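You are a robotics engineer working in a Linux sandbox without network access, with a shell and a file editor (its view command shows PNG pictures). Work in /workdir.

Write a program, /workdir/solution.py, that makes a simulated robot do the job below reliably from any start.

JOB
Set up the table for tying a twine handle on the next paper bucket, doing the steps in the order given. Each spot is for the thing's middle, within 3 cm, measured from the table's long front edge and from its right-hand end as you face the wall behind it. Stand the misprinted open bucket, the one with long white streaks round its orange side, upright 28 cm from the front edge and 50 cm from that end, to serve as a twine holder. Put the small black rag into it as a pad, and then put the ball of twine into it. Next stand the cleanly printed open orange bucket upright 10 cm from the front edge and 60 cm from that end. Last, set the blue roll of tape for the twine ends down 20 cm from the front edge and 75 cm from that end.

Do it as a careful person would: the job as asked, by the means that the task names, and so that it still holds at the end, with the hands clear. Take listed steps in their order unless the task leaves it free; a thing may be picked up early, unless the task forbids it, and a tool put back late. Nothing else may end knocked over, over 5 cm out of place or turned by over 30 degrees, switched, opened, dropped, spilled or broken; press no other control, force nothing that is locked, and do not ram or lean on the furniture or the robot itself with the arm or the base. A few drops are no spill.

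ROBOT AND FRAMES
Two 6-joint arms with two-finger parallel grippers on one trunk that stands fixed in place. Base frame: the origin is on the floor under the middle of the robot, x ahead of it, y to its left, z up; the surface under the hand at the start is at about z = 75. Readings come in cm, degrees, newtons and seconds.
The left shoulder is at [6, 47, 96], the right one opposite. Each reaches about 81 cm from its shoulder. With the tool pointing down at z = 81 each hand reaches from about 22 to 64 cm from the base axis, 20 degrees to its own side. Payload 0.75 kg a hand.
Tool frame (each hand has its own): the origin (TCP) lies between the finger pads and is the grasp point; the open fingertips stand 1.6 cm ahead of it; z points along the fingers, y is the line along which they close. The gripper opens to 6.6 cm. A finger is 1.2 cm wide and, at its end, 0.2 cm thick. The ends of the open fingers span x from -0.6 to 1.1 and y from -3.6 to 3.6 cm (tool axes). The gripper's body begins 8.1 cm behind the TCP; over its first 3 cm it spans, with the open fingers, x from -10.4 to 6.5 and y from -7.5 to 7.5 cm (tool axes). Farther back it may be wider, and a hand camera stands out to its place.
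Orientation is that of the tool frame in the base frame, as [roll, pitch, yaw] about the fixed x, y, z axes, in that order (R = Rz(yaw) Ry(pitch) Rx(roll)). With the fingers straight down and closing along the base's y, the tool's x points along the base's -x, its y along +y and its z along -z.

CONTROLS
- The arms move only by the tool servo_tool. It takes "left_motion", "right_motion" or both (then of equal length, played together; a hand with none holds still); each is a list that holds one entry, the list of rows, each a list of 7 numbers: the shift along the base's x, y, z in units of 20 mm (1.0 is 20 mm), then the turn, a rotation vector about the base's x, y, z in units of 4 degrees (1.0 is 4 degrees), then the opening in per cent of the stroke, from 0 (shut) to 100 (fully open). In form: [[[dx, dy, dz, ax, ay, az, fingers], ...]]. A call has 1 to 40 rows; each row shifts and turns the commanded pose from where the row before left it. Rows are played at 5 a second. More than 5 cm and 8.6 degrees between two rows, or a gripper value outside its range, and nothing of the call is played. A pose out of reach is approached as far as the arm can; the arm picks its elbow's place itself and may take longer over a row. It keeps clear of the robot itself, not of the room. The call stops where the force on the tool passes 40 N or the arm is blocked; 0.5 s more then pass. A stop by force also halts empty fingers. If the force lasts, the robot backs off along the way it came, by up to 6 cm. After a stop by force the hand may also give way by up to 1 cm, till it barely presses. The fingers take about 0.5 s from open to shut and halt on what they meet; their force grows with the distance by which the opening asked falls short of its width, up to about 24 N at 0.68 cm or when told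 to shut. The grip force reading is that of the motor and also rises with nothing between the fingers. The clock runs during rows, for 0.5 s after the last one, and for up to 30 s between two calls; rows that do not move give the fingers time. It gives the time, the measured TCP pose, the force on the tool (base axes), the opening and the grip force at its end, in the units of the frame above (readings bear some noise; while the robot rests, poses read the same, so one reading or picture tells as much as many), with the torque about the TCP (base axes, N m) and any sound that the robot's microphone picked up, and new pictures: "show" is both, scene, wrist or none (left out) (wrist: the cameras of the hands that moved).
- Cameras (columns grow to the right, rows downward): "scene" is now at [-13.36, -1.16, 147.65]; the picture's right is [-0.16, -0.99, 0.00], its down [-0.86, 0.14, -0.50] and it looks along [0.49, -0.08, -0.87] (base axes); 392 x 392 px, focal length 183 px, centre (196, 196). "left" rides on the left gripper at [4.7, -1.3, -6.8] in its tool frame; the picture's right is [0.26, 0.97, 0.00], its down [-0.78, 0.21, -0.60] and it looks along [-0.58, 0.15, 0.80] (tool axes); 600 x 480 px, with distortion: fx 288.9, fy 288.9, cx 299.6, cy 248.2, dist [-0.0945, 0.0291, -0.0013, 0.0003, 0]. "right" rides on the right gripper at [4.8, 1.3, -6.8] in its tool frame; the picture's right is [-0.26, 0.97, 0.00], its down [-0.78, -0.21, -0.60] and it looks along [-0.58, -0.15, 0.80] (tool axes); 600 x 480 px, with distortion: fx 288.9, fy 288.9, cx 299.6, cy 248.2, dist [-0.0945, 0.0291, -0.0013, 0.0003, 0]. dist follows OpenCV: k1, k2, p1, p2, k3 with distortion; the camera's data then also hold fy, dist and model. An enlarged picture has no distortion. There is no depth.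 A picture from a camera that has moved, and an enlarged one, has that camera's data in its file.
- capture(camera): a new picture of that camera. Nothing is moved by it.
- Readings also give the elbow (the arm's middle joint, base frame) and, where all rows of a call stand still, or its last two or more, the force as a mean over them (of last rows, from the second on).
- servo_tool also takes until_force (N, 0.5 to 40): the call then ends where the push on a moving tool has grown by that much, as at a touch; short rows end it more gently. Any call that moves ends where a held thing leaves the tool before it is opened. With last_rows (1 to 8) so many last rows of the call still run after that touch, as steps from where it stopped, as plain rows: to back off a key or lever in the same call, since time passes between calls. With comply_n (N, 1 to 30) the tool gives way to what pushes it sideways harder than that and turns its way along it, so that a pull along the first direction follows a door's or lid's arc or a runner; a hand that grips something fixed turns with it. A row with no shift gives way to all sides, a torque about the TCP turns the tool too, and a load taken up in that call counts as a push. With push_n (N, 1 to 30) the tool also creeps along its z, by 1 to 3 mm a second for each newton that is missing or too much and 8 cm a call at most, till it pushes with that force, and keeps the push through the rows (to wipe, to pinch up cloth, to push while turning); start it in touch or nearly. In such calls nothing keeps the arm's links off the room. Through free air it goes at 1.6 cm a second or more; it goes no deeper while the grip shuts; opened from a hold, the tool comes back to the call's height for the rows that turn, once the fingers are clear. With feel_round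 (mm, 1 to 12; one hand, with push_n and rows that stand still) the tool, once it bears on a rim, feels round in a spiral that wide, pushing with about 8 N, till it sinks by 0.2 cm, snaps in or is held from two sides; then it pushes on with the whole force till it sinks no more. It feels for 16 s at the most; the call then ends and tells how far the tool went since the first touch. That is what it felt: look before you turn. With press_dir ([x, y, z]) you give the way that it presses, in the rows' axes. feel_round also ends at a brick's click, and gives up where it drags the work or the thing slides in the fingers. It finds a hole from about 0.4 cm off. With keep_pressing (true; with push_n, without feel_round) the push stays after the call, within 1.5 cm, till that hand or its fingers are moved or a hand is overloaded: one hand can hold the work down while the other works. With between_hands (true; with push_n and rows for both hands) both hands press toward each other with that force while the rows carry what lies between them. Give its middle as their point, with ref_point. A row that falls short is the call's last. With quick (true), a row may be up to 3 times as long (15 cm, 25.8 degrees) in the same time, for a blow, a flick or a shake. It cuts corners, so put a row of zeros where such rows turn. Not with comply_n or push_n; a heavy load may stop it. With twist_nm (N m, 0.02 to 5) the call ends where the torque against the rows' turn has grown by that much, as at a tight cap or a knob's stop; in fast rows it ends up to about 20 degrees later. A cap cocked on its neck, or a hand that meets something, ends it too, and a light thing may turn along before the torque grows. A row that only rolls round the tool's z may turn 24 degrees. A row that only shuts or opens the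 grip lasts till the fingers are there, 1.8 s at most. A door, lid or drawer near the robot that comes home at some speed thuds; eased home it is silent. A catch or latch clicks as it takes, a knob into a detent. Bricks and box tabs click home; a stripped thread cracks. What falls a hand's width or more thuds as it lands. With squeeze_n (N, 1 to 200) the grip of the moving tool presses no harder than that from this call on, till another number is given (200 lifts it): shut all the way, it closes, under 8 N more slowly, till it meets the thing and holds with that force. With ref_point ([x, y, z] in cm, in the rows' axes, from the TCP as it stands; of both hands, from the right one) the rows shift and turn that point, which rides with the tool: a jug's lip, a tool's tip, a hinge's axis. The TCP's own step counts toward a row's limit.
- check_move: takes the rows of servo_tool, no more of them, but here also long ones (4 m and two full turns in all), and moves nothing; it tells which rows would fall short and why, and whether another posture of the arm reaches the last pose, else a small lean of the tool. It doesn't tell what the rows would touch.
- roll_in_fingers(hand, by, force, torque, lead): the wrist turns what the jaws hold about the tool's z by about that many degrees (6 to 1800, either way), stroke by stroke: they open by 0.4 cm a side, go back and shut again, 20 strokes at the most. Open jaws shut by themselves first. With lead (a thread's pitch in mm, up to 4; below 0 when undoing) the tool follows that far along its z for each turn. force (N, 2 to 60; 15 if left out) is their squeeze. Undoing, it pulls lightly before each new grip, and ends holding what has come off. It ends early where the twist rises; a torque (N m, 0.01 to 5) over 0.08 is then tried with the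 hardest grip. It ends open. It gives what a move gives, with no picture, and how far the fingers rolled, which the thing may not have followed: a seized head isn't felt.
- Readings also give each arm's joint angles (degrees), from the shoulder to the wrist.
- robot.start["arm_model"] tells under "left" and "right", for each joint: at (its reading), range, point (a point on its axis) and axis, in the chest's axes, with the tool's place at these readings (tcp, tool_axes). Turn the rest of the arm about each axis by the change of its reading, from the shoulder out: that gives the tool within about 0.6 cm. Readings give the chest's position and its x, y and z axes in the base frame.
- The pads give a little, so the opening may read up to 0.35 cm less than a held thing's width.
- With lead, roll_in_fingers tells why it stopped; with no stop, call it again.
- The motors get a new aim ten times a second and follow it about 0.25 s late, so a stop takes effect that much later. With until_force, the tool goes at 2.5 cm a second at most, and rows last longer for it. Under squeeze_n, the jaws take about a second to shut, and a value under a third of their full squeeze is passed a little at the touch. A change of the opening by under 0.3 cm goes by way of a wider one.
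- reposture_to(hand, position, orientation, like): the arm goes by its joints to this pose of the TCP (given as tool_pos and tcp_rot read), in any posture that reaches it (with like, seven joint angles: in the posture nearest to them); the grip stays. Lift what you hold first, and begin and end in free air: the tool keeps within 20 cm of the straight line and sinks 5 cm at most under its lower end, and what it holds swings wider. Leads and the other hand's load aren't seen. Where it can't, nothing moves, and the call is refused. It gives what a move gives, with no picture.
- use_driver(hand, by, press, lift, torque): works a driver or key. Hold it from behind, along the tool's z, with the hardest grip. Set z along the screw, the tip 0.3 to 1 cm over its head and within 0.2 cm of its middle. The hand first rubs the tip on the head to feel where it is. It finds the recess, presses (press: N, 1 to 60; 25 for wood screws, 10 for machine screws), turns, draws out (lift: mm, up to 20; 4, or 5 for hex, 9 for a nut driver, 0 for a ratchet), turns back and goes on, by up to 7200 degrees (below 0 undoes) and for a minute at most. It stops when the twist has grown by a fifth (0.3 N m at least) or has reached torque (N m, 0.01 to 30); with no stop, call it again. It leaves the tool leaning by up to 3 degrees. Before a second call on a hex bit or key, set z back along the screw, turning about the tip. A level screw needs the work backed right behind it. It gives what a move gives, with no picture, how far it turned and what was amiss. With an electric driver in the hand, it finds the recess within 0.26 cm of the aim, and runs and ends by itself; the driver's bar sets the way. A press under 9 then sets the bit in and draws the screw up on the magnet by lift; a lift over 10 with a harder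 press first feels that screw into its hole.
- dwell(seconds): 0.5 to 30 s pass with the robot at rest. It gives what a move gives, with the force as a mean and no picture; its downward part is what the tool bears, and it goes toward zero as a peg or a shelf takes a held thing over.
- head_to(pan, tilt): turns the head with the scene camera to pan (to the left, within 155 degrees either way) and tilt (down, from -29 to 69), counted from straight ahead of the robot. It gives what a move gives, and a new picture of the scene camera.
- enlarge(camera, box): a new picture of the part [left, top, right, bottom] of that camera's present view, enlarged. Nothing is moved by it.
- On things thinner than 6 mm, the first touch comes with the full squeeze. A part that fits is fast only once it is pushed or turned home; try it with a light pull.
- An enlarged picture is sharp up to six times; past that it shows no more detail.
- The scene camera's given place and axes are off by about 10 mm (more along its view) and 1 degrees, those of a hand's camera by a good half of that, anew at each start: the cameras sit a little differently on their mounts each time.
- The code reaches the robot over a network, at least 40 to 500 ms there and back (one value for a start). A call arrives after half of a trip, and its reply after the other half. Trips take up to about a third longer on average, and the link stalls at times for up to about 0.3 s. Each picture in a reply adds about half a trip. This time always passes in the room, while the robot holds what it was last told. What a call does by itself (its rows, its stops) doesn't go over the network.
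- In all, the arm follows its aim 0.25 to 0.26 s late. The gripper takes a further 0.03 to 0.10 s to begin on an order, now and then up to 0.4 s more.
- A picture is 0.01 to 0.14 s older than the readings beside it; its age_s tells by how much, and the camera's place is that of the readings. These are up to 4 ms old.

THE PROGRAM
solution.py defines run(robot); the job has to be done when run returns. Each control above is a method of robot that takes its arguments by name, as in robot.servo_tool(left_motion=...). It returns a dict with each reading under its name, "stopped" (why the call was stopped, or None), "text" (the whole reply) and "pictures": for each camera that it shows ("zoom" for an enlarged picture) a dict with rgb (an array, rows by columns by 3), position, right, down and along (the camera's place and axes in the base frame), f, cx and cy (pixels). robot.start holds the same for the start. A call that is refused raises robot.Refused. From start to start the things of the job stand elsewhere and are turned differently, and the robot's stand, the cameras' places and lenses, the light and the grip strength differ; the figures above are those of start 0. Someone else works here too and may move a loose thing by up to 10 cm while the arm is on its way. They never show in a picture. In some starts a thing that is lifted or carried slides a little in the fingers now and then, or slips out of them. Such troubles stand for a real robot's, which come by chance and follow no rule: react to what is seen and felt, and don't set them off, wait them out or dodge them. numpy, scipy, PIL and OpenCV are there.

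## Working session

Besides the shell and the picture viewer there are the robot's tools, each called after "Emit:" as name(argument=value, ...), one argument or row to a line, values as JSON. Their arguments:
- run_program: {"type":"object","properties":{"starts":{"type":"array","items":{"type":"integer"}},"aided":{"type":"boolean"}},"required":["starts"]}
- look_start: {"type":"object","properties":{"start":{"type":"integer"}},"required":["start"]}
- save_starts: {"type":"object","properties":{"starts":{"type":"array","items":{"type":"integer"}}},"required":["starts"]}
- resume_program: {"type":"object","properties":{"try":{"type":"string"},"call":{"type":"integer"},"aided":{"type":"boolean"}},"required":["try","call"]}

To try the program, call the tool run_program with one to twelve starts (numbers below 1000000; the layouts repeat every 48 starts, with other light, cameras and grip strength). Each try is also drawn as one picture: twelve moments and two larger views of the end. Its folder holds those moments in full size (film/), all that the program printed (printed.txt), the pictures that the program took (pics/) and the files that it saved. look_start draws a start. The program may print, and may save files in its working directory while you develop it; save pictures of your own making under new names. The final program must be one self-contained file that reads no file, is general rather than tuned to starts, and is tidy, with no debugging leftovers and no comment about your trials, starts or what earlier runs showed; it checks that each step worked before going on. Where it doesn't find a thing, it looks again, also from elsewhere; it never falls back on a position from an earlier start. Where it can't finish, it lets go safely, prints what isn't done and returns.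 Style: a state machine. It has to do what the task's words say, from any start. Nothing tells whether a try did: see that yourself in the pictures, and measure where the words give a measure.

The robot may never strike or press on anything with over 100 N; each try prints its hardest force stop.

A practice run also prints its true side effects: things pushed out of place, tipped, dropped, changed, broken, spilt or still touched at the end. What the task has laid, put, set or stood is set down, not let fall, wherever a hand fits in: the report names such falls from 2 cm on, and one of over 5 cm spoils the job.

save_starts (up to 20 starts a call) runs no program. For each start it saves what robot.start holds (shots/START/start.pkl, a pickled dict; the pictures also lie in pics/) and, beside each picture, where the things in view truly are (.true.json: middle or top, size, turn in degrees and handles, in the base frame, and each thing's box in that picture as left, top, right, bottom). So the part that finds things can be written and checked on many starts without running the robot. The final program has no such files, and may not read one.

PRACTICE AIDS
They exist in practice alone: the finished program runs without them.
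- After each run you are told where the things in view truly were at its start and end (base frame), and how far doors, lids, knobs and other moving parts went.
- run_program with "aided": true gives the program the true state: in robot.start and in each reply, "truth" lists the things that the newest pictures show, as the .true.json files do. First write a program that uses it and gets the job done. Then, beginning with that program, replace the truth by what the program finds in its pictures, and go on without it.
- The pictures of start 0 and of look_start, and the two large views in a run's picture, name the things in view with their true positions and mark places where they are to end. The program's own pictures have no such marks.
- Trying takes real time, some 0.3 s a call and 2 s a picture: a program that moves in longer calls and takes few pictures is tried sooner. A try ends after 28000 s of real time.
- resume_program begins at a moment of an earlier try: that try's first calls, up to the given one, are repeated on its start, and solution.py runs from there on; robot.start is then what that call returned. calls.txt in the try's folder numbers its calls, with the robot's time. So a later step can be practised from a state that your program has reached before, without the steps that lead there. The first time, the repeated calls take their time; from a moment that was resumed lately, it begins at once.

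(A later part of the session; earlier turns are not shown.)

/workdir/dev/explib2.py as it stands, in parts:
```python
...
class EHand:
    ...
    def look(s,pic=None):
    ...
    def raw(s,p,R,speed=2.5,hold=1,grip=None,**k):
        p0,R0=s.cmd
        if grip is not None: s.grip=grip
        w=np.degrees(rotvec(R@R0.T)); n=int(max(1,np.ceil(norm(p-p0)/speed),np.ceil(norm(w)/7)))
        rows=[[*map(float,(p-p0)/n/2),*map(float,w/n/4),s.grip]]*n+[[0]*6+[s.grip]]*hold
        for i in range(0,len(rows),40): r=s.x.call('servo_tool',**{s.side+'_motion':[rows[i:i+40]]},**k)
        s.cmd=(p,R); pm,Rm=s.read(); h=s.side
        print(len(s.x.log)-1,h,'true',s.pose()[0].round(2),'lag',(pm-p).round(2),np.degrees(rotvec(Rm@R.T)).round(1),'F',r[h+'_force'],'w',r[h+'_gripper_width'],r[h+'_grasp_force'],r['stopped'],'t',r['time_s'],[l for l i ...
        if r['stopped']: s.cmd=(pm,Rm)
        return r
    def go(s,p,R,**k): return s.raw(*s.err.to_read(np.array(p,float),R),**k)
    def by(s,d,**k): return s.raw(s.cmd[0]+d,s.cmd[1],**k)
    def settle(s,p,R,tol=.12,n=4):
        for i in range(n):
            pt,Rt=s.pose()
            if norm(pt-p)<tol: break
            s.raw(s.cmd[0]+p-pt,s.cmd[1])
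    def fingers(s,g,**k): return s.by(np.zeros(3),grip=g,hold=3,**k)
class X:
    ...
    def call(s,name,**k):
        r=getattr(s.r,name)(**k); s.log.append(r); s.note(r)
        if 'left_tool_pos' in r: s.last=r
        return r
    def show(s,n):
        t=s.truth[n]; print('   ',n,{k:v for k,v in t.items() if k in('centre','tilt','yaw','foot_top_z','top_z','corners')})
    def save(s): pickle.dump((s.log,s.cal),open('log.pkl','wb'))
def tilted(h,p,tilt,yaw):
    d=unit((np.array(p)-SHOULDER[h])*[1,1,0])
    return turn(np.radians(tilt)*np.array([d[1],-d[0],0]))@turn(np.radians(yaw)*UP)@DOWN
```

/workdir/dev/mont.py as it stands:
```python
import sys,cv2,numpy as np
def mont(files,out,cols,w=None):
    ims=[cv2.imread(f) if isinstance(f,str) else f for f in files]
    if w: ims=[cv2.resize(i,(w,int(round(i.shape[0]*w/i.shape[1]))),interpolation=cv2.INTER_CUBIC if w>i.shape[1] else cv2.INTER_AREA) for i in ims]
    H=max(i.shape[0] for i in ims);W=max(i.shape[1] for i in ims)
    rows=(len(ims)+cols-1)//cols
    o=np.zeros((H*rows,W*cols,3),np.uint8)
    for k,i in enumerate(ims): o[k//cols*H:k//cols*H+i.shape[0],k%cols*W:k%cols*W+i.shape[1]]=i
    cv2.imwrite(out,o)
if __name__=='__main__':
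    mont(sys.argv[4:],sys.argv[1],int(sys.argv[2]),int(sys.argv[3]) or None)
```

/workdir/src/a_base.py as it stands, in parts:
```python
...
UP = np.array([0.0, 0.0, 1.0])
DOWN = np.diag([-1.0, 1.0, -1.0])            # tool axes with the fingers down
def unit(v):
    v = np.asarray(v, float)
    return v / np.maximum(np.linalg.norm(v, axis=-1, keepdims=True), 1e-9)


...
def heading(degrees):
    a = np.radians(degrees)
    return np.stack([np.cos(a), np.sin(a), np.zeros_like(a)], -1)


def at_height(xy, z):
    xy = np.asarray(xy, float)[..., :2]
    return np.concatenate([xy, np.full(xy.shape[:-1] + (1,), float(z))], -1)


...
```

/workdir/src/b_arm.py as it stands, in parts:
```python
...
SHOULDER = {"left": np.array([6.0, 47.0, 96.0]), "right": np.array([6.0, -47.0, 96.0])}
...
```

View /workdir/dev/m1.png

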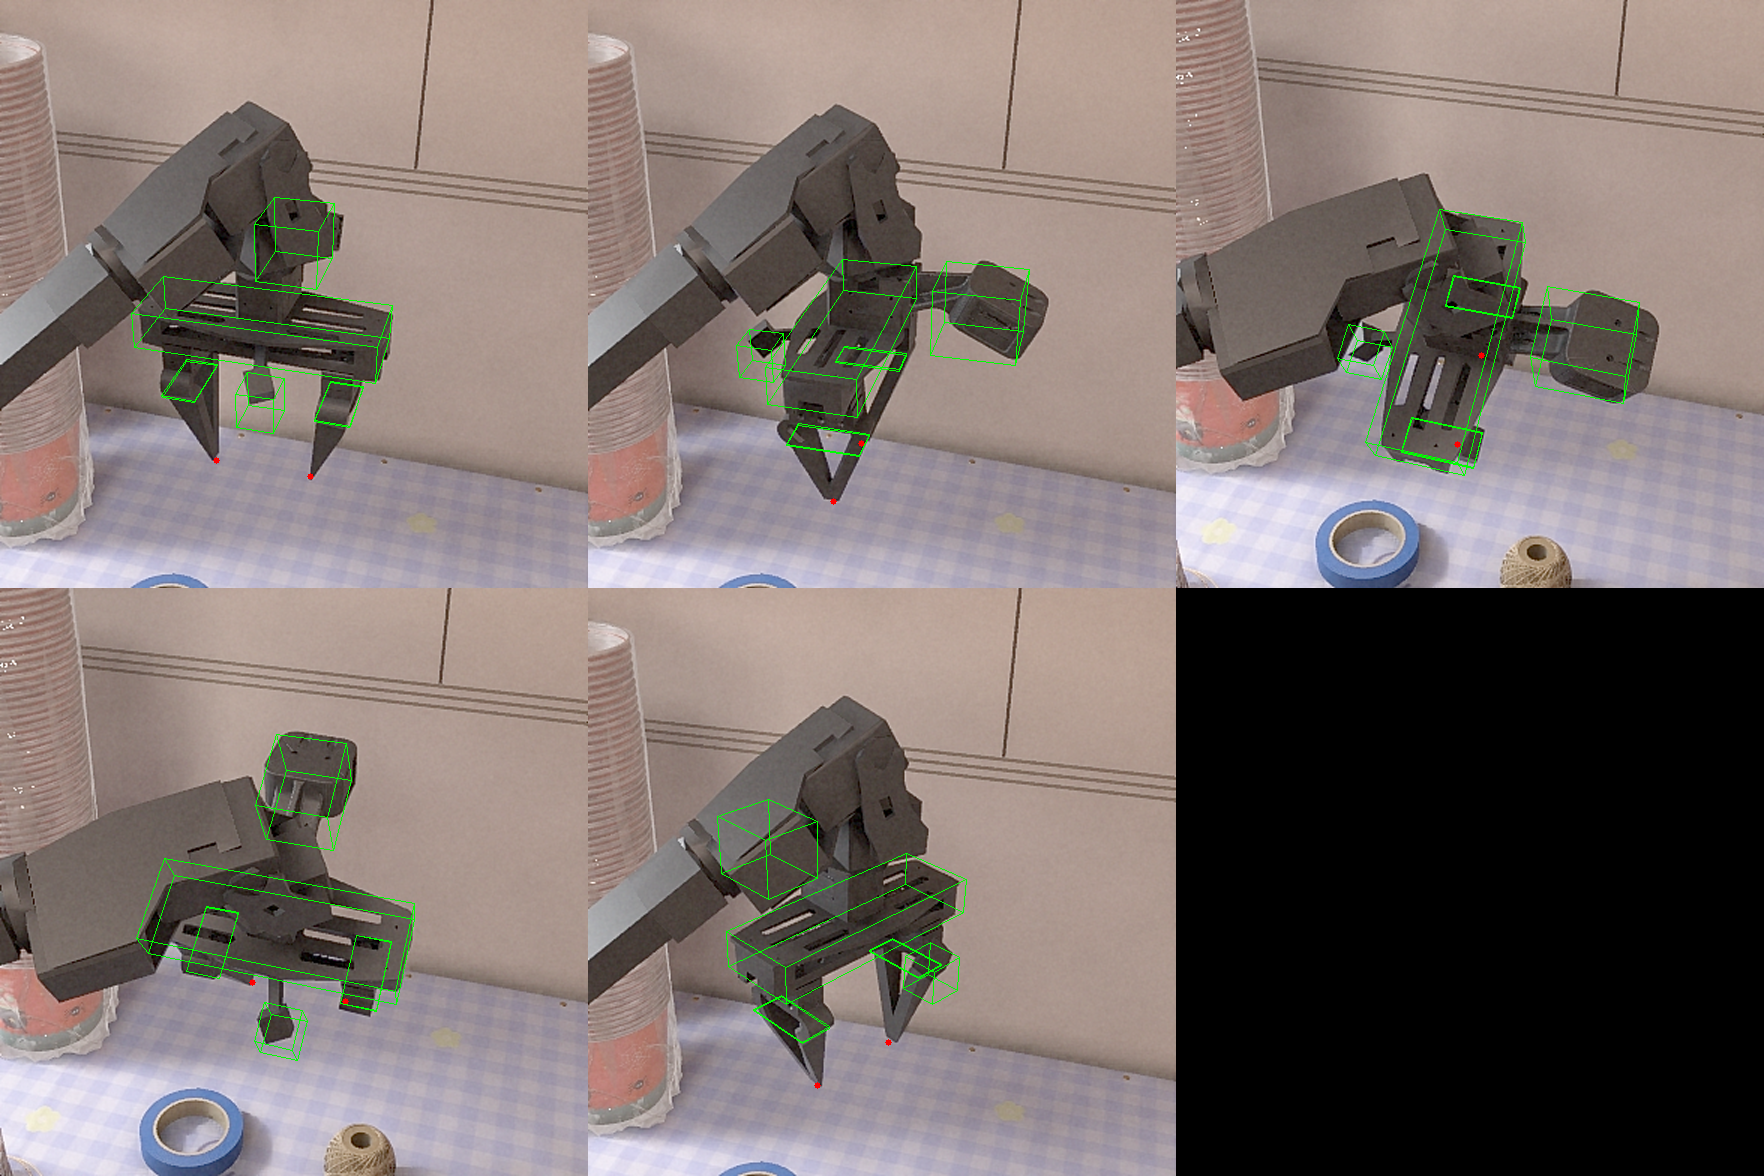

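```bash
cd /workdir; python3 -c "
import pickle
s=pickle.load(open('shots/0/start.pkl','rb'))
for j in s['arm_model']['left']['joints'] if isinstance(s['arm_model']['left'],dict) and 'joints' in s['arm_model']['left'] else [s['arm_model']['left']]: print(j)
print(s['arm_model']['left'].keys())
"
cat > dev/e6.py <<'EOF'
def frame(z,y):
    z=unit(z); y=unit(y-z*(y@z)); return np.stack([np.cross(y,z),y,z],1)
def wall_grip(side,c,r,z,slope,flip=1,az=None):
    out=unit((SHOULDER[side]-c)*[1,1,0]) if az is None else heading(az)
    R=frame(-UP-out*np.tan(np.radians(slope)),out*flip)
    return at_height(c,z)+out*r,R
def run(robot):
    x=X(robot); L=x.L; Rh=x.R; M='misprinted bucket'; B='blank bucket'; T='masking tape'; W='ball of twine'
    F,E=x.corner
    L.go([30,30,110],DOWN)
    c=np.array(x.truth[M]['centre']); g=np.array([F+28,E+50,c[2]])
    p,R=wall_grip('right',c,8.3,87.4,8.7,-1)
    Rh.go(p+[0,0,10],R,grip=70); Rh.look()
    Rh.go(p+[0,0,5],R); Rh.look()
    Rh.go(p,R,speed=1); Rh.look(); Rh.settle(p,R); x.show(M)
    Rh.fingers(0,show='wrist'); x.show(M)
    Rh.by([0,0,3.5],speed=1,show='both'); x.show(M)
    p2,R2=wall_grip('right',g,8.3,87.4,8.7,-1)
    Rh.go(p2+[0,0,3],R2,speed=1.5,show='both'); x.show(M);Rh.look()
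    Rh.go(p2,R2,speed=.5,show='both'); x.show(M)
    Rh.fingers(60,show='both'); x.show(M)
    Rh.by([0,0,9],show='both'); x.show(M)
    # rag
    rag=x.truth['rag']; c=np.array(rag['centre']); k=np.array(rag['corners']); ax=unit((k[1]+k[2]-k[0]-k[3])*[1,1,0]); print(ax)
    across=np.cross(ax,UP)
    q=at_height(c-ax*2.8,77.0)
    out=unit((SHOULDER['right']-c)*[1,1,0])
    R=frame(-UP-out*np.tan(np.radians(8)),across*np.sign(across[0])*-1)
    Rh.go(q+[-3,0,20],R,grip=100); Rh.look()
    Rh.go(q+[0,0,7],R); Rh.look()
    Rh.go(q,R,speed=1); Rh.look(); Rh.settle(q,R); x.show('rag')
    Rh.fingers(0,show='wrist'); x.show('rag')
    Rh.by([0,0,8],speed=1,show='both'); x.show('rag')
    Rh.by([-4,0,18],speed=1.5,show='both'); x.show('rag')
    x.call('enlarge',camera='scene',box=[170,80,290,200])
    g=np.array(x.truth[M]['centre'])
    R=tilted('right',g,10,30)
    Rh.go(at_height(g,102),R,show='both'); x.show('rag')
    x.call('enlarge',camera='scene',box=[140,80,260,200])
    Rh.go(at_height(g,90),R,show='both',speed=1); x.show('rag')
    Rh.go(at_height(g,83.5),R,show='both',speed=1); x.show('rag');x.show(M)
    Rh.fingers(60,show='both'); x.show('rag')
    Rh.by([0,0,18],show='both'); x.show(M); x.show('rag')
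    x.save()
EOF
cat src/a_base.py src/b_arm.py dev/explib2.py dev/e6.py > solution.py
```

```text
{'at': [39.82, 4.61, 0.01, 80.45, -0.02, 95.58, 39.72], 'range': [[-175.0, 175.0], [-104.0, 70.0], [0.0, 0.0], [2.0, 178.0], [-175.0, 175.0], [-105.0, 126.0], [-175.0, 175.0]], 'point': [[6.0, 47.0, -4.8], [6.0, 47.0, 0.0], [6.0, 47.0, 0.0], [12.41, 41.65, 29.42], [27.72, 28.89, 31.15], [35.37, 22.51, 32.01], [35.28, 22.59, 21.53]], 'axis': [[0.0, 0.0, -1.0], [0.6404, 0.7681, 0.0], [0.0, 0.0, 0.0], [0.6404, 0.7681, 0.0], [-0.7652, 0.638, -0.086], [0.6404, 0.7681, 0.0003], [0.0084, -0.0074, 0.9999]], 'slides': [False, False, False, False, False, False, False], 'tcp': [35.21, 22.66, 12.03], 'tool_axes': [[-1.0, 0.0008, 0.0076], [0.0009, 1.0, 0.0074], [-0.0076, 0.0074, -0.9999]]}
dict_keys(['at', 'range', 'point', 'axis', 'slides', 'tcp', 'tool_axes'])
```

Emit:
run_program(
  starts=[0],
  aided=true,
)

```text
start 0: the program ran to its end; ended at 65 s after 35 calls; force stops 1, the hardest at 40 N; side effects: none; picture: runs/008_start0/film.png
truly, at the start (base frame, cm): misprinted bucket middle [29.0, -2.0, 82.2], turned -90.0 degrees; work table middle [56.4, 66.4, 37.5], turned -90.0 degrees; rag middle [60.3, -28.0, 76.3], its own corners [[58.6, -23.7, 76.4], [61.0, -33.3, 76.4], [60.5, -32.7, 75.3], [58.1, -23.0, 75.3]], 33% lying open; ball of twine middle [53.9, 12.7, 78.6], turned 126.0 degrees; blank bucket middle [28.5, 18.1, 82.2], turned 7.0 degrees; masking tape middle [54.7, 31.6, 76.2], turned 104.0 degrees; finished bucket middle [37.0, 52.9, 96.1], turned 60.0 degrees; finished bucket middle [37.0, 52.9, 95.2], turned 50.0 degrees; finished bucket middle [37.0, 52.9, 94.3], turned 70.0 degrees; finished bucket middle [37.0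, 52.9, 93.5], turned 40.0 degrees; finished bucket middle [37.0, 52.9, 92.6], turned 80.0 degrees; finished bucket middle [37.0, 52.9, 91.7], turned 60.0 degrees; finished bucket middle [37.0, 52.9, 90.8], turned 30.0 degrees; twine length middle [35.1, -16.6, 75.1]; finished bucket middle [37.0, 52.9, 90.0], turned 70.0 degrees; finished bucket middle [37.0, 52.9, 89.1], turned 50.0 degrees
truly, at the end (base frame, cm): misprinted bucket middle [47.4, 3.7, 82.2], turned -102.0 degrees; work table middle [56.4, 66.4, 37.5], turned -90.0 degrees; rag middle [52.5, -11.4, 76.0], its own corners [[57.1, -8.5, 76.5], [50.2, -15.9, 76.7], [54.1, -18.7, 75.7], [54.9, -8.9, 75.2]], 50% lying open; ball of twine middle [53.9, 12.7, 78.6], turned 126.0 degrees; blank bucket middle [28.5, 18.1, 82.2], turned 7.0 degrees; masking tape middle [54.7, 31.6, 76.2], turned 104.0 degrees; finished bucket middle [37.0, 52.9, 96.1], turned 60.0 degrees; finished bucket middle [37.0, 52.9, 95.2], turned 50.0 degrees; finished bucket middle [37.0, 52.9, 94.3], turned 70.0 degrees; finished bucket middle [37.0, 52.9, 93.5], turned 40.0 degrees; finished bucket middle [37.0, 52.9, 92.6], turned 80.0 degrees; finished bucket middle [37.0, 52.9, 91.7], turned 60.0 degrees; twine length middle [46.8, -21.5, 76.3]; finished bucket middle [37.0, 52.9, 90.8], turned 30.0 degrees; twine length middle [45.4, -22.3, 76.6]; twine length middle [42.4, -17.4, 76.0]
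 4.5 -0.4] F [-3.1, -2.2, -9.3] w 1.05 21.7 None t 51.1 []
    rag {'centre': [57.1, -27.9, 99.6], 'corners': [[59.2, -32.4, 100.7], [58.5, -22.9, 99.1], [53.4, -24.3, 98.1], [57.3, -32.9, 100.5]], 'top_z': 102.4}
30 right true [ 51.03 -11.39 102.24] lag [ 2.59 -8.65  0.18] [-4.3  0.9 24.7] F [-7.9, -6.0, -1.6] w 0.97 19.4 None t 54.2 ['right hand out of reach, approached as far as the arm can: row 9 (row 9: the arm is stretched; short by 1.8 cm and 5.0 degrees)']
    rag {'centre': [52.8, -9.6, 101.9], 'corners': [[57.8, -8.1, 101.8], [53.6, -4.5, 100.8], [49.1, -12.7, 102.4], [50.1, -14.0, 103.2]], 'top_z': 104.6}
32 right true [ 50.96 -11.59  90.89] lag [ 2.51 -8.85  0.83] [-4.1  0.3 24. ] F [17.3, 12.4, 14.8] w 0.97 19.4 None t 58.1 []
    rag {'centre': [52.7, -9.8, 90.8], 'corners': [[58.1, -8.6, 90.4], [53.6, -4.5, 89.8], [48.9, -12.8, 91.0], [49.8, -14.3, 91.8]], 'top_z': 93.3}
33 right true [ 51.81 -11.7   89.9 ] lag [ 3.36 -8.96  6.35] [-3.2 -2.6 23.1] F [-11.7, -9.0, -6.6] w 0.97 19.6 stopped in row 6 (right hand): the force on the tool passed its limit at 40 N (the readings are from after the stop); the commanded pose is now the measured one t 60.3 ['stops so far: 1, the hardest at 40 N', 'stopped in row 6 (right hand): the force on the tool passed its limit at 40 N (the readings are from after the stop); the commanded pose is now the measured one']
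    rag {'centre': [53.6, -10.1, 89.6], 'corners': [[58.7, -8.8, 89.0], [54.7, -5.1, 88.4], [49.7, -12.9, 89.9], [50.6, -14.4, 90.7]], 'top_z': 92.3}
    misprinted bucket {'centre': [47.4, 3.3, 82.6], 'yaw': -104.0, 'tilt': 4, 'foot_top_z': [74.8, 90.4]}
34 right true [ 51.81 -11.62  89.98] lag [0.   0.07 0.08] [ 0.2 -0.   0. ] F [-3.9, -2.4, -3.9] w 3.97 0.1 None t 62.3 ['stops so far: 1, the hardest at 40 N']
    rag {'centre': [52.5, -11.4, 76.0], 'corners': [[57.8, -8.9, 76.7], [52.1, -4.4, 76.1], [45.9, -12.8, 76.0], [54.1, -18.7, 75.7]], 'top_z': 77.2}
35 right true [ 52.07 -11.33 104.38] lag [ 0.27  0.29 -3.54] [ 1.2 -1.  -0.1] F [-8.5, -5.9, -2.4] w 3.97 0.1 None t 64.5 ['right hand out of reach, approached as far as the arm can: row 6 (row 6: the arm is stretched; short by 0.5 cm and 0.0 degrees)', 'stops so far: 1, the hardest at 40 N']
    misprinted bucket {'centre': [47.4, 3.7, 82.2], 'yaw': -102.0, 'tilt': 0, 'foot_top_z': [75.0, 89.4]}
    rag {'centre': [52.5, -11.4, 76.0], 'corners': [[57.8, -8.9, 76.7], [52.1, -4.4, 76.1], [45.9, -12.8, 76.0], [54.1, -18.7, 75.7]], 'top_z': 77.2}
```

```bash
cd /workdir; cat runs/008_start0/printed.txt | cut -c1-260 | head -60; ls runs/008_start0/pics/*.png | xargs -n1 basename | tr '\n' ' '
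```

```text
[ 4.86095783 -1.46414881 -7.13405795]
  look left innov [-0.02 -0.7  -0.07] [ 0.  -3.3 -6.3] err [-0.02 -0.7  -0.07] [ 0.  -3.3 -6.3] area 1984
[ 4.62252792  1.28115056 -6.74368587]
  look right innov [-0.23 -0.11  0.15] [ 2.2  4.2 -3.9] err [-0.23 -0.11  0.15] [ 2.2  4.2 -3.9] area 2132
1 left true [ 30.34  29.64 109.93] lag [ 0.35 -0.34 -0.07] [ 0.4  0.1 -0.1] F [10.6, -9.5, 5.9] w 6.59 0.2 None t 3.6 []
2 right true [25.21 -9.63 97.06] lag [-0.   -0.24 -0.33] [-1.   0.1  0.1] F [9.2, 15.8, 2.2] w 4.59 0.0 None t 5.5 []
  look right innov [-0.07  0.02  0.03] [ 0.2  0.2 -0.2] err [-0.34 -0.12  0.03] [ 2.5  4.6 -6.2] area 967
4 right true [25.15 -9.54 93.41] lag [-0.05 -0.14  1.02] [ 0.8 -0.8 -0.3] F [1.8, 3.7, 7.3] w 4.59 0.1 None t 7.5 []
  look right innov [-0.02 -0.01  0.01] [-0.   0.1 -0.1] err [-0.24 -0.18  0.04] [ 2.4  4.6 -6.7] area 918
6 right true [25.07 -9.54 88.28] lag [-0.13 -0.14  0.89] [ 0.7 -0.8 -0.3] F [1.6, 2.8, 7.4] w 4.59 0.0 None t 10.2 []
  look right innov [-0.04 -0.35 -0.05] [ 0.2 -0.2  0.3] err [-0.14 -0.59 -0.  ] [ 2.4  4.1 -7.1] area 568
8 right true [25.08 -9.78 86.97] lag [-0.3  -0.53  0.46] [-0.  -0.5 -0.3] F [-5.4, -10.4, 2.7] w 4.59 0.1 None t 11.8 []
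9 right true [25.29 -9.39 87.26] lag [-0.24 -0.52  0.32] [ 0.2 -0.6 -0.2] F [-7.0, -15.8, -0.7] w 4.59 0.0 None t 13.0 []
10 right true [25.24 -9.39 87.29] lag [-0.22 -0.52  0.21] [ 0.2 -0.6 -0.3] F [-2.5, -8.9, -1.8] w 4.59 0.0 None t 14.1 []
    misprinted bucket {'centre': [29.0, -2.0, 82.2], 'yaw': -90.0, 'tilt': 0, 'foot_top_z': [75.0, 89.4]}
11 right true [25.17 -9.36 87.29] lag [-0.29 -0.49  0.21] [ 0.1 -0.7 -0.2] F [-0.5, -2.5, 0.0] w 0.0 17.1 None t 15.9 []
    misprinted bucket {'centre': [28.8, -1.6, 82.6], 'yaw': -87.0, 'tilt': 3, 'foot_top_z': [74.8, 90.3]}
12 right true [25.02 -9.42 89.38] lag [-0.34 -0.65 -1.2 ] [-1.8  0.2 -0. ] F [-0.7, 0.6, -9.3] w 0.0 17.4 None t 17.8 []
    misprinted bucket {'centre': [28.5, -1.8, 84.4], 'yaw': -87.0, 'tilt': 1, 'foot_top_z': [77.1, 91.7]}
13 right true [42.15 -9.5  90.66] lag [-0.42 -0.33  0.27] [-0.1 -0.6  0.4] F [-14.6, -15.8, -2.2] w 0.0 17.3 None t 21.4 []
    misprinted bucket {'centre': [47.8, -3.3, 85.9], 'yaw': -104.0, 'tilt': 3, 'foot_top_z': [78.2, 93.7]}
  no cloth
15 right true [42.44 -9.38 88.02] lag [-0.14 -0.21  0.63] [ 0.3 -0.8 -0.3] F [4.8, 3.5, 6.2] w 0.0 17.4 None t 24.4 []
    misprinted bucket {'centre': [48.2, -3.2, 83.4], 'yaw': -105.0, 'tilt': 3, 'foot_top_z': [75.6, 91.2]}
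16 right true [42.41 -9.38 87.89] lag [-0.17 -0.2   0.5 ] [ 0.2 -0.9 -0. ] F [3.9, 4.8, 5.5] w 4.02 0.0 None t 26.4 []
    misprinted bucket {'centre': [48.5, -2.8, 82.2], 'yaw': -104.0, 'tilt': 0, 'foot_top_z': [75.0, 89.4]}
17 right true [42.26 -9.41 94.48] lag [-0.22 -0.38 -1.9 ] [-2.   0.8 -0.1] F [-1.7, -1.7, -9.1] w 4.02 0.1 None t 28.4 []
    misprinted bucket {'centre': [48.5, -2.8, 82.2], 'yaw': -104.0, 'tilt': 0, 'foot_top_z': [75.0, 89.4]}
[-0.25181885  0.96777439  0.        ]
18 right true [ 57.53 -30.74  97.2 ] lag [-0.48 -0.07  0.17] [0.1 2.5 0. ] F [-25.8, -8.3, -6.6] w 6.59 0.1 None t 34.0 []
  look right innov [ 0.08 -0.04 -0.  ] [ 0.2 -0.1 -0.1] err [-0.03 -0.16  0.03] [ 4.9  1.4 -4.9] area 1570
20 right true [ 60.4  -30.7   84.22] lag [-0.6  -0.05  0.21] [-0.3  2.4 -0. ] F [-24.0, -8.9, 0.0] w 6.59 0.2 None t 36.7 []
  look right innov [ 0.02  0.07 -0.03] [ 0.1  0.  -0.1] err [ 0.02 -0.24  0.01] [ 4.7  1.3 -6.2] area 764
22 right true [ 60.69 -30.64  77.58] lag [-0.31  0.01  0.57] [-0.1  1.8  0.1] F [5.7, 2.9, 5.0] w 6.59 0.1 None t 39.5 []
  look right innov [0.05 0.01 0.02] [ 0.1  0.  -0. ] err [ 0.09 -0.35  0.06] [ 4.6  1.3 -6.8] area 289
24 right true [ 60.6  -30.84  76.95] lag [-0.71 -0.12  0.52] [-0.2  2.3  0. ] F [-21.7, -6.3, 7.0] w 6.59 0.1 None t 41.1 []
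25 right true [ 61.   -30.76  76.94] lag [-0.72 -0.18  0.46] [-0.2  2.4 -0. ] F [-31.2, -9.1, 7.6] w 6.59 0.0 None t 42.3 []
    rag {'centre': [60.3, -28.0, 76.3], 'corners': [[63.9, -32.2, 75.7], [61.4, -22.8, 76.5], [56.2, -23.6, 75.9], [58.8, -33.8, 75.9]], 'top_z': 77.7}
26 right true [ 61.1  -30.74  76.8 ] lag [-0.62 -0.15  0.32] [-0.2  2.4 -0.1] F [-14.6, -4.3, 6.4] w 1.05 22.5 None t 44.6 []
    rag {'centre': [60.4, -28.2, 76.6], 'corners': [[62.5, -32.9, 77.3], [61.8, -23.1, 76.3], [56.3, -24.4, 75.9], [60.8, -33.5, 78.0]], 'top_z': 79.0}
27 right true [ 60.6  -30.84  81.91] lag [-1.07 -0.37 -2.55] [-1.1  4.7 -0.3] F [-4.2, -1.9, -7.9] w 1.05 21.9 None t 47.3 []
    rag {'centre': [60.2, -28.4, 81.3], 'corners': [[61.9, -33.2, 83.3], [61.8, -23.4, 80.8], [56.7, -24.5, 79.9], [60.2, -33.4, 82.2]], 'top_z': 84.1}
28 right true [ 57.58 -30.36 100.22] lag [-0.04  0.01 -2.25] [-1.   4.5 -0.4] F [-3.1, -2.2, -9.3] w 1.05 21.7 None t 51.1 []
    rag {'centre': [57.1, -27.9, 99.6], 'corners': [[59.2, -32.4, 100.7], [58.5, -22.9, 99.1], [53.4, -24.3, 98.1], [57.3, -32.9, 100.5]], 'top_z': 102.4}
30 right true [ 51.03 -11.39 102.24] lag [ 2.59 -8.65  0.18] [-4.3  0.9 24.7] F [-7.9, -6.0, -1.6] w 0.97 19.4 None t 54.2 ['right hand out of reach, approached as far as the arm can: row 9 (row 9: the arm is stretched; short by 1.8 cm and 5.0 degrees)']
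    rag {'centre': [52.8, -9.6, 101.9], 'corners': [[57.8, -8.1, 101.8], [53.6, -4.5, 100.8], [49.1, -12.7, 102.4], [50.1, -14.0, 103.2]], 'top_z': 104.6}
32 right true [ 50.96 -11.59  90.89] lag [ 2.51 -8.85  0.83] [-4.1  0.3 24. ] F [17.3, 12.4, 14.8] w 0.97 19.4 None t 58.1 []
    rag {'centre': [52.7, -9.8, 90.8], 'corners': [[58.1, -8.6, 90.4], [53.6, -4.5, 89.8], [48.9, -12.8, 91.0], [49.8, -14.3, 91.8]], 'top_z': 93.3}
33 right true [ 51.81 -11.7   89.9 ] lag [ 3.36 -8.96  6.35] [-3.2 -2.6 23.1] F [-11.7, -9.0, -6.6] w 0.97 19.6 stopped in row 6 (right hand): the force on the tool passed its limit at 40 N (the readings are from after the stop); the commanded pose is now the 
    rag {'centre': [53.6, -10.1, 89.6], 'corners': [[58.7, -8.8, 89.0], [54.7, -5.1, 88.4], [49.7, -12.9, 89.9], [50.6, -14.4, 90.7]], 'top_z': 92.3}
    misprinted bucket {'centre': [47.4, 3.3, 82.6], 'yaw': -104.0, 'tilt': 4, 'foot_top_z': [74.8, 90.4]}
34 right true [ 51.81 -11.62  89.98] lag [0.   0.07 0.08] [ 0.2 -0.   0. ] F [-3.9, -2.4, -3.9] w 3.97 0.1 None t 62.3 ['stops so far: 1, the hardest at 40 N']
    rag {'centre': [52.5, -11.4, 76.0], 'corners': [[57.8, -8.9, 76.7], [52.1, -4.4, 76.1], [45.9, -12.8, 76.0], [54.1, -18.7, 75.7]], 'top_z': 77.2}
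35 right true [ 52.07 -11.33 104.38] lag [ 0.27  0.29 -3.54] [ 1.2 -1.  -0.1] F [-8.5, -5.9, -2.4] w 3.97 0.1 None t 64.5 ['right hand out of reach, approached as far as the arm can: row 6 (row 6: the arm is stretched; short by 0.5 cm and 0.0 degrees)', 'stops
    misprinted bucket {'centre': [47.4, 3.7, 82.2], 'yaw': -102.0, 'tilt': 0, 'foot_top_z': [75.0, 89.4]}
    rag {'centre': [52.5, -11.4, 76.0], 'corners': [[57.8, -8.9, 76.7], [52.1, -4.4, 76.1], [45.9, -12.8, 76.0], [54.1, -18.7, 75.7]], 'top_z': 77.2}
000_left.png 000_right.png 000_scene.png 004_right.png 006_right.png 008_right.png 013_right.png 014_right.png 014_scene.png 015_right.png 015_scene.png 016_right.png 017_right.png 017_scene.png 018_right.png 018_scene.png 019_right.png 019_scene.png 022_right.png 024_right.png 027_right.png 030_right.png 032_right.png 032_scene.png 033_right.png 033_scene.png 034_zoom.png 035_right.png 035_scene.png 036_zoom.png 037_right.png 037_scene.png 038_right.png 038_scene.png 039_right.png 039_scene.png 040_right.png 040_scene.png 
```

```bash
cd /workdir/runs/008_start0/pics; python3 ../../../dev/mont.py ../../../dev/m1.png 4 450 004_right.png 006_right.png 008_right.png 013_right.png 015_right.png 018_right.png 019_right.png 022_right.png 024_right.png 027_right.png 030_right.png 032_right.png 033_right.png 034_zoom.png 036_zoom.png 040_scene.png
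```

```text
(no output)
```

View /workdir/dev/m1.png

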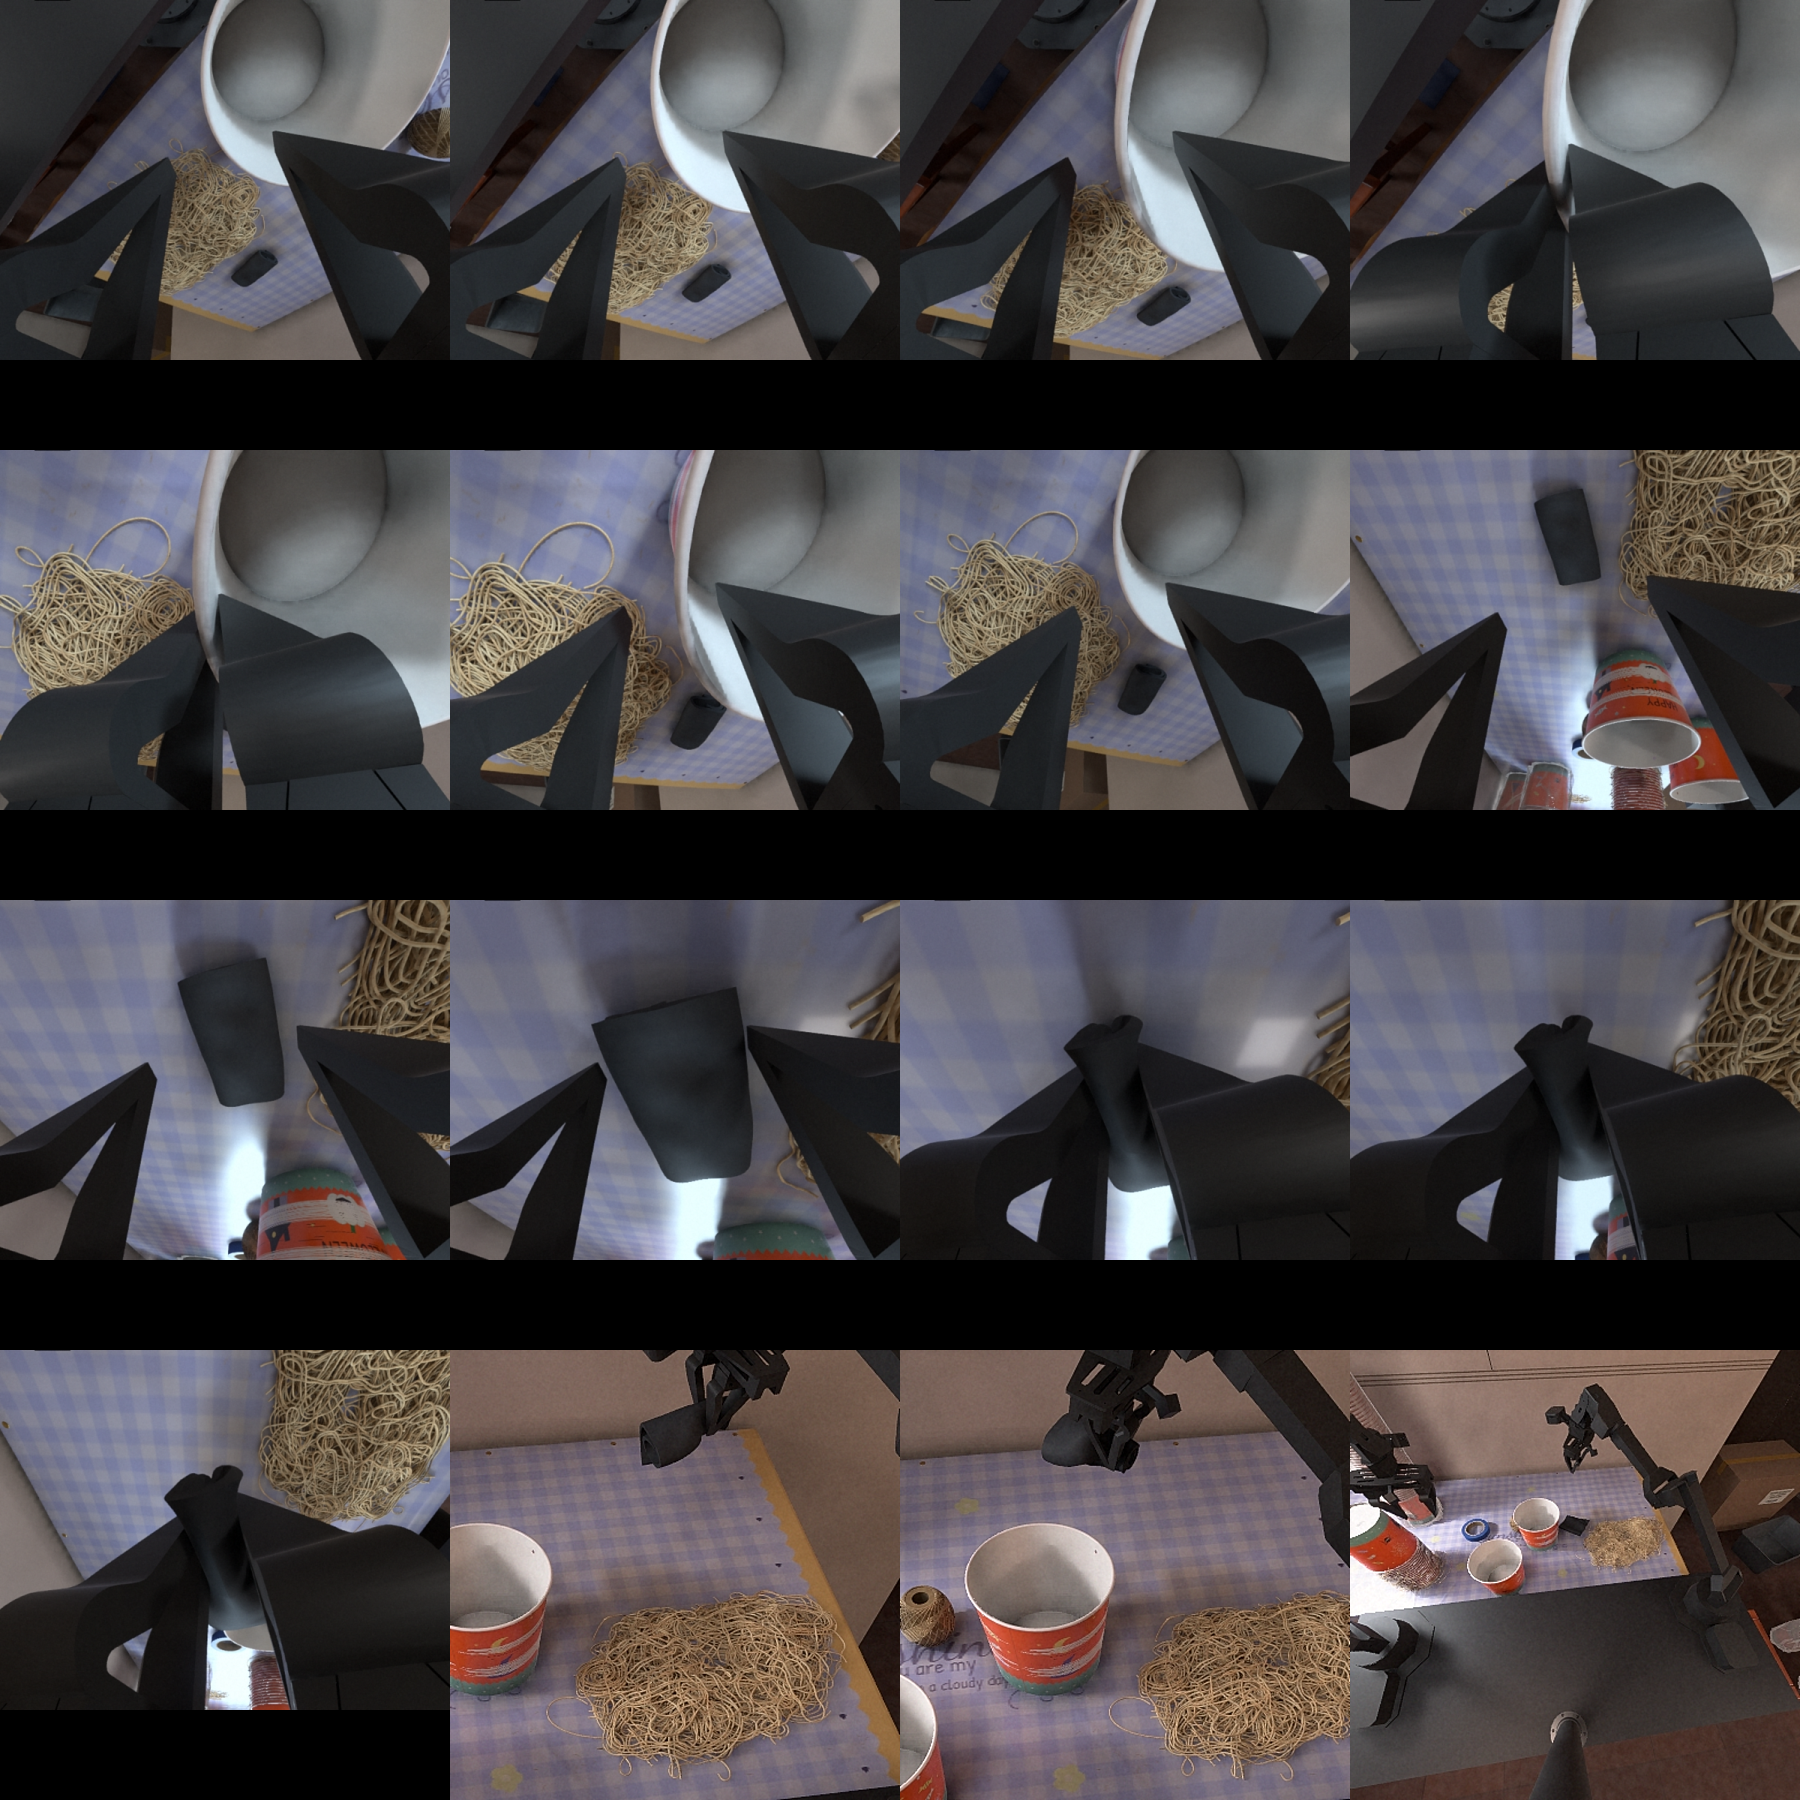

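```bash
cd /workdir; sed -i "s/if r\['stopped'\]: s.cmd=(pm,Rm)/if r['stopped'] or 'out of reach' in r['text']: s.cmd=(pm,Rm)/" dev/explib2.py
cat >> dev/explib2.py <<'EOF'
def frame(z,y):
    z=unit(z); y=unit(y-z*(y@z)); return np.stack([np.cross(y,z),y,z],1)
def wall_grip(side,c,r,z,slope,flip=1,az=None):
    out=unit((SHOULDER[side]-c)*[1,1,0]) if az is None else heading(az)
    R=frame(-UP-out*np.tan(np.radians(slope)),out*flip)
    return at_height(c,z)+out*r,R
def move_bucket(x,h,M,g,flip):
    c=np.array(x.truth[M]['centre'])
    p,R=wall_grip(h.side,c,8.3,87.4,5.7,flip)
    h.go(p+[0,0,10],R,grip=70); h.look()
    h.go(p+[0,0,5],R); h.look()
    h.go(p,R,speed=1); h.settle(p,R,.3)
    h.fingers(0,show='wrist'); x.show(M)
    h.by([0,0,3.5],speed=1)
    p2,R2=wall_grip(h.side,g,8.3,87.4,5.7,flip)
    h.go(p2+[0,0,2],R2,speed=1.5,show='wrist'); x.show(M)
    h.go(p2-[0,0,.5],R2,speed=.5,show='wrist'); x.show(M)
    h.fingers(60)
    h.by([0,0,9],show='wrist'); x.show(M)
EOF
cat > dev/e7.py <<'EOF'
def run(robot):
    x=X(robot); L=x.L; Rh=x.R; M='misprinted bucket'; B='blank bucket'; T='masking tape'; W='ball of twine'
    F,E=x.corner
    L.go([30,30,110],DOWN)
    move_bucket(x,Rh,M,np.array([F+28,E+50,82]),-1)
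    rag=x.truth['rag']; c=np.array(rag['centre']); k=np.array(rag['corners']); ax=unit((k[1]+k[2]-k[0]-k[3])*[1,1,0]); print(ax)
    across=np.cross(ax,UP)
    z=unit(-UP+ax*np.tan(np.radians(33))+across*np.tan(np.radians(10)))
    R=frame(z,-across)
    q=at_height(c-ax*3.5,77.2)
    Rh.go(q+[-3,0,18],R,grip=100); Rh.look()
    Rh.go(q+[0,0,7],R); Rh.look()
    Rh.go(q,R,speed=1); Rh.look(); Rh.settle(q,R,.3); x.show('rag')
    Rh.fingers(0,show='wrist'); x.show('rag')
    Rh.by([-3,0,22],speed=1.5,show='both'); x.show('rag')
    x.call('enlarge',camera='scene',box=[170,80,290,200])
    g=np.array(x.truth[M]['centre'])
    out=unit((SHOULDER['right']-g)*[1,1,0]); side=np.cross(UP,out)
    R=frame(-UP-out*np.tan(np.radians(15)),out)
    q=g+R[:,0]*2.5+out*1
    Rh.go(at_height(q,97),R,show='both'); x.show('rag')
    x.call('enlarge',camera='scene',box=[140,80,260,200])
    Rh.go(at_height(q,90),R,show='both',speed=1); x.show('rag')
    Rh.go(at_height(q,85),R,show='both',speed=1); x.show('rag');x.show(M)
    Rh.fingers(60,show='both'); x.show('rag')
    Rh.by([0,0,13],show='both'); x.show(M); x.show('rag')
    x.call('enlarge',camera='scene',box=[140,80,260,200])
    Rh.go([35,-35,105],DOWN)
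    # ball
    b=np.array(x.truth[W]['centre']); R=tilted('left',b,10,-70)
    q=b-R@np.array([.28,0,1.58+2.1])
    L.go(q+[-3,2,18],R); L.look()
    L.go(q+[0,0,6],R); L.look()
    L.go(q,R,speed=1); L.settle(q,R,.3)
    L.fingers(0,show='wrist'); x.show(W)
    R=tilted('left',g,25,-50)
    L.by([-2,2,18],speed=1.5,show='both'); x.show(W)
    q=at_height(g,95)-R@np.array([.28,0,3.7])
    L.go(q,R,show='both'); x.show(W)
    L.go(q-[0,0,9],R,show='both',speed=1); x.show(W); x.show('rag')
    L.fingers(100,show='both'); x.show(W); x.show('rag')
    L.by([-2,2,12],speed=1.5,show='both'); x.show(W)
    L.go([32,22,102],DOWN)
    move_bucket(x,L,B,np.array([F+10,E+60,82]),1)
    c=np.array(x.truth[T]['centre'])
    p,R=wall_grip('left',c,4.7,77.0,3,1)
    L.go(p+[0,0,18],R,grip=70); L.look()
    L.go(p+[0,0,6],R); L.look()
    L.go(p,R,speed=1); L.settle(p,R,.3)
    L.fingers(0,show='wrist'); x.show(T)
    L.by([0,0,4],speed=1,show='wrist'); x.show(T)
    p2,R2=wall_grip('left',np.array([F+20,E+75,76]),4.7,77.0,3,1)
    L.go(p2+[0,0,2],R2,speed=1.5,show='wrist'); x.show(T)
    L.go(p2-[0,0,.5],R2,speed=.5,show='wrist'); x.show(T)
    L.fingers(70)
    L.by([0,0,20],show='both'); x.show(T)
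    x.save()
EOF
cat src/a_base.py src/b_arm.py dev/explib2.py dev/e7.py > solution.py
```

```text
(no output)
```

Emit:
run_program(
  starts=[0],
  aided=true,
)

```text
start 0: the program ran to its end; ended at 136 s after 70 calls; force stops 0; side effects: ball of twine was let fall 5 cm into its place; picture: runs/009_start0/film.png
truly, at the start (base frame, cm): misprinted bucket middle [29.0, -2.0, 82.2], turned -90.0 degrees; work table middle [56.4, 66.4, 37.5], turned -90.0 degrees; rag middle [60.3, -28.0, 76.3], its own corners [[58.6, -23.7, 76.4], [61.0, -33.3, 76.4], [60.5, -32.7, 75.3], [58.1, -23.0, 75.3]], 33% lying open; ball of twine middle [53.9, 12.7, 78.6], turned 126.0 degrees; blank bucket middle [28.5, 18.1, 82.2], turned 7.0 degrees; masking tape middle [54.7, 31.6, 76.2], turned 104.0 degrees; finished bucket middle [37.0, 52.9, 96.1], turned 60.0 degrees; finished bucket middle [37.0, 52.9, 95.2], turned 50.0 degrees; finished bucket middle [37.0, 52.9, 94.3], turned 70.0 degrees; finished bucket middle [37.0, 52.9, 93.5], turned 40.0 degrees; finished bucket middle [37.0, 52.9, 92.6], turned 80.0 degrees; finished bucket middle [37.0, 52.9, 91.7], turned 60.0 degrees; finished bucket middle [37.0, 52.9, 90.8], turned 30.0 degrees; twine length middle [35.1, -16.6, 75.1]; finished bucket middle [37.0, 52.9, 90.0], turned 70.0 degrees; finished bucket middle [37.0, 52.9, 89.1], turned 50.0 degrees
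truly, at the end (base frame, cm): misprinted bucket middle [47.9, -3.7, 82.2], turned -108.0 degrees; work table middle [56.4, 66.4, 37.5], turned -90.0 degrees; rag middle [49.3, -4.8, 77.0], its own corners [[44.3, -3.2, 76.9], [52.8, -8.4, 78.0], [54.3, -6.0, 76.7], [45.1, -2.5, 76.1]], 37% lying open; ball of twine middle [50.2, -1.1, 80.4], turned 145.0 degrees; blank bucket middle [34.4, 10.4, 82.2], turned 17.0 degrees; masking tape middle [40.2, 21.9, 76.2], turned 85.0 degrees; twine handle middle [39.3, 48.0, 80.1]; finished bucket middle [37.0, 52.9, 95.2], turned 50.0 degrees; finished bucket middle [37.0, 52.9, 94.3], turned 70.0 degrees; finished bucket middle [37.0, 52.9, 96.1], turned 60.0 degrees; finished bucket middle [37.0, 52.9, 93.5], turned 40.0 degrees; finished bucket middle [37.0, 52.9, 92.6], turned 80.0 degrees; finished bucket middle [37.0, 52.9, 91.7], turned 60.0 degrees; finished bucket middle [37.0, 52.9, 90.8], turned 30.0 degrees; finished bucket middle [37.0, 52.9, 90.0], turned 70.0 degrees; twine length middle [35.6, -33.6, 76.9]
6, 12.3, -2.2] w 0.0 18.7 None t 107.1 []
    blank bucket {'centre': [35.9, 14.9, 82.2], 'yaw': -1.0, 'tilt': 0, 'foot_top_z': [75.0, 89.4]}
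56 left true [26.13 14.06 87.66] lag [0.08 0.18 0.75] [ 0.  -0.7  0.5] F [0.5, -1.7, 5.4] w 0.0 18.9 None t 109.1 []
    blank bucket {'centre': [36.6, 15.0, 82.2], 'yaw': -1.0, 'tilt': 0, 'foot_top_z': [75.0, 89.4]}
57 left true [26.11 14.09 87.47] lag [0.06 0.21 0.56] [ 0.2 -0.7  0.1] F [-1.8, 3.8, 2.8] w 4.0 0.1 None t 111.0 []
58 left true [26.02 14.29 94.87] lag [-0.1   0.38 -1.01] [2.1 0.7 0.1] F [1.7, -1.5, -8.4] w 4.0 0.2 None t 112.8 []
    blank bucket {'centre': [37.2, 14.7, 82.2], 'yaw': 2.0, 'tilt': 0, 'foot_top_z': [75.0, 89.4]}
59 left true [50.   33.1  95.22] lag [-0.23  0.08  0.22] [ 0.6  0.  -0.1] F [-18.1, 4.5, -4.3] w 4.59 0.0 None t 116.4 []
  look left innov [-0.11  0.14  0.06] [-0.3  0.1 -0.2] err [ 0.   -0.23 -0.01] [ 0.7 -3.3 -6.9] area 481
61 left true [50.18 33.19 83.58] lag [-0.05  0.18  0.57] [ 0.5 -0.5 -0.1] F [2.9, -1.8, 5.5] w 4.59 0.1 None t 118.9 []
  no cloth
63 left true [50.26 33.14 77.65] lag [0.04 0.14 0.64] [ 0.5 -0.5 -0.2] F [2.3, -1.6, 5.9] w 4.59 0.0 None t 121.5 []
64 left true [50.22 33.16 76.99] lag [0.04 0.29 0.63] [ 0.5 -0.5 -0.2] F [2.7, -2.0, 5.8] w 4.59 0.1 None t 122.7 []
65 left true [50.19 33.18 76.91] lag [0.01 0.31 0.55] [ 0.5 -0.4  0.2] F [5.4, -1.5, 7.6] w 1.78 23.9 None t 124.4 []
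    masking tape {'centre': [54.6, 31.6, 76.3], 'yaw': 104.0, 'tilt': 1, 'foot_top_z': [75.0, 77.6]}
66 left true [49.2  33.5  78.56] lag [-0.99  0.59 -1.76] [1.5 2.3 0.2] F [3.1, 0.1, -10.2] w 1.78 24.0 None t 126.3 []
    masking tape {'centre': [53.6, 31.9, 77.8], 'yaw': 104.0, 'tilt': 1, 'foot_top_z': [76.4, 79.3]}
67 left true [36.14 25.27 78.17] lag [-0.43  0.7  -0.8 ] [1.8 1.3 0.1] F [12.6, -7.7, -8.9] w 1.78 24.0 None t 129.6 []
    masking tape {'centre': [39.8, 22.3, 77.4], 'yaw': 85.0, 'tilt': 1, 'foot_top_z': [76.1, 78.8]}
68 left true [36.5  24.84 77.17] lag [-0.06  0.27  0.66] [ 0.6 -0.5  0.1] F [3.5, -1.5, 6.2] w 1.78 23.3 None t 131.6 []
    masking tape {'centre': [40.2, 21.8, 76.6], 'yaw': 85.0, 'tilt': 1, 'foot_top_z': [75.2, 78.1]}
69 left true [36.49 24.86 77.12] lag [-0.07  0.3   0.61] [ 0.7 -0.6  0.1] F [2.4, 0.1, 5.8] w 4.56 0.0 None t 133.5 []
70 left true [36.4  25.01 95.52] lag [-0.26  0.3  -0.97] [1.9 1.1 0. ] F [1.8, -1.2, -9.9] w 4.56 0.0 None t 136.0 []
    masking tape {'centre': [40.2, 21.9, 76.2], 'yaw': 85.0, 'tilt': 0, 'foot_top_z': [75.0, 77.5]}
```

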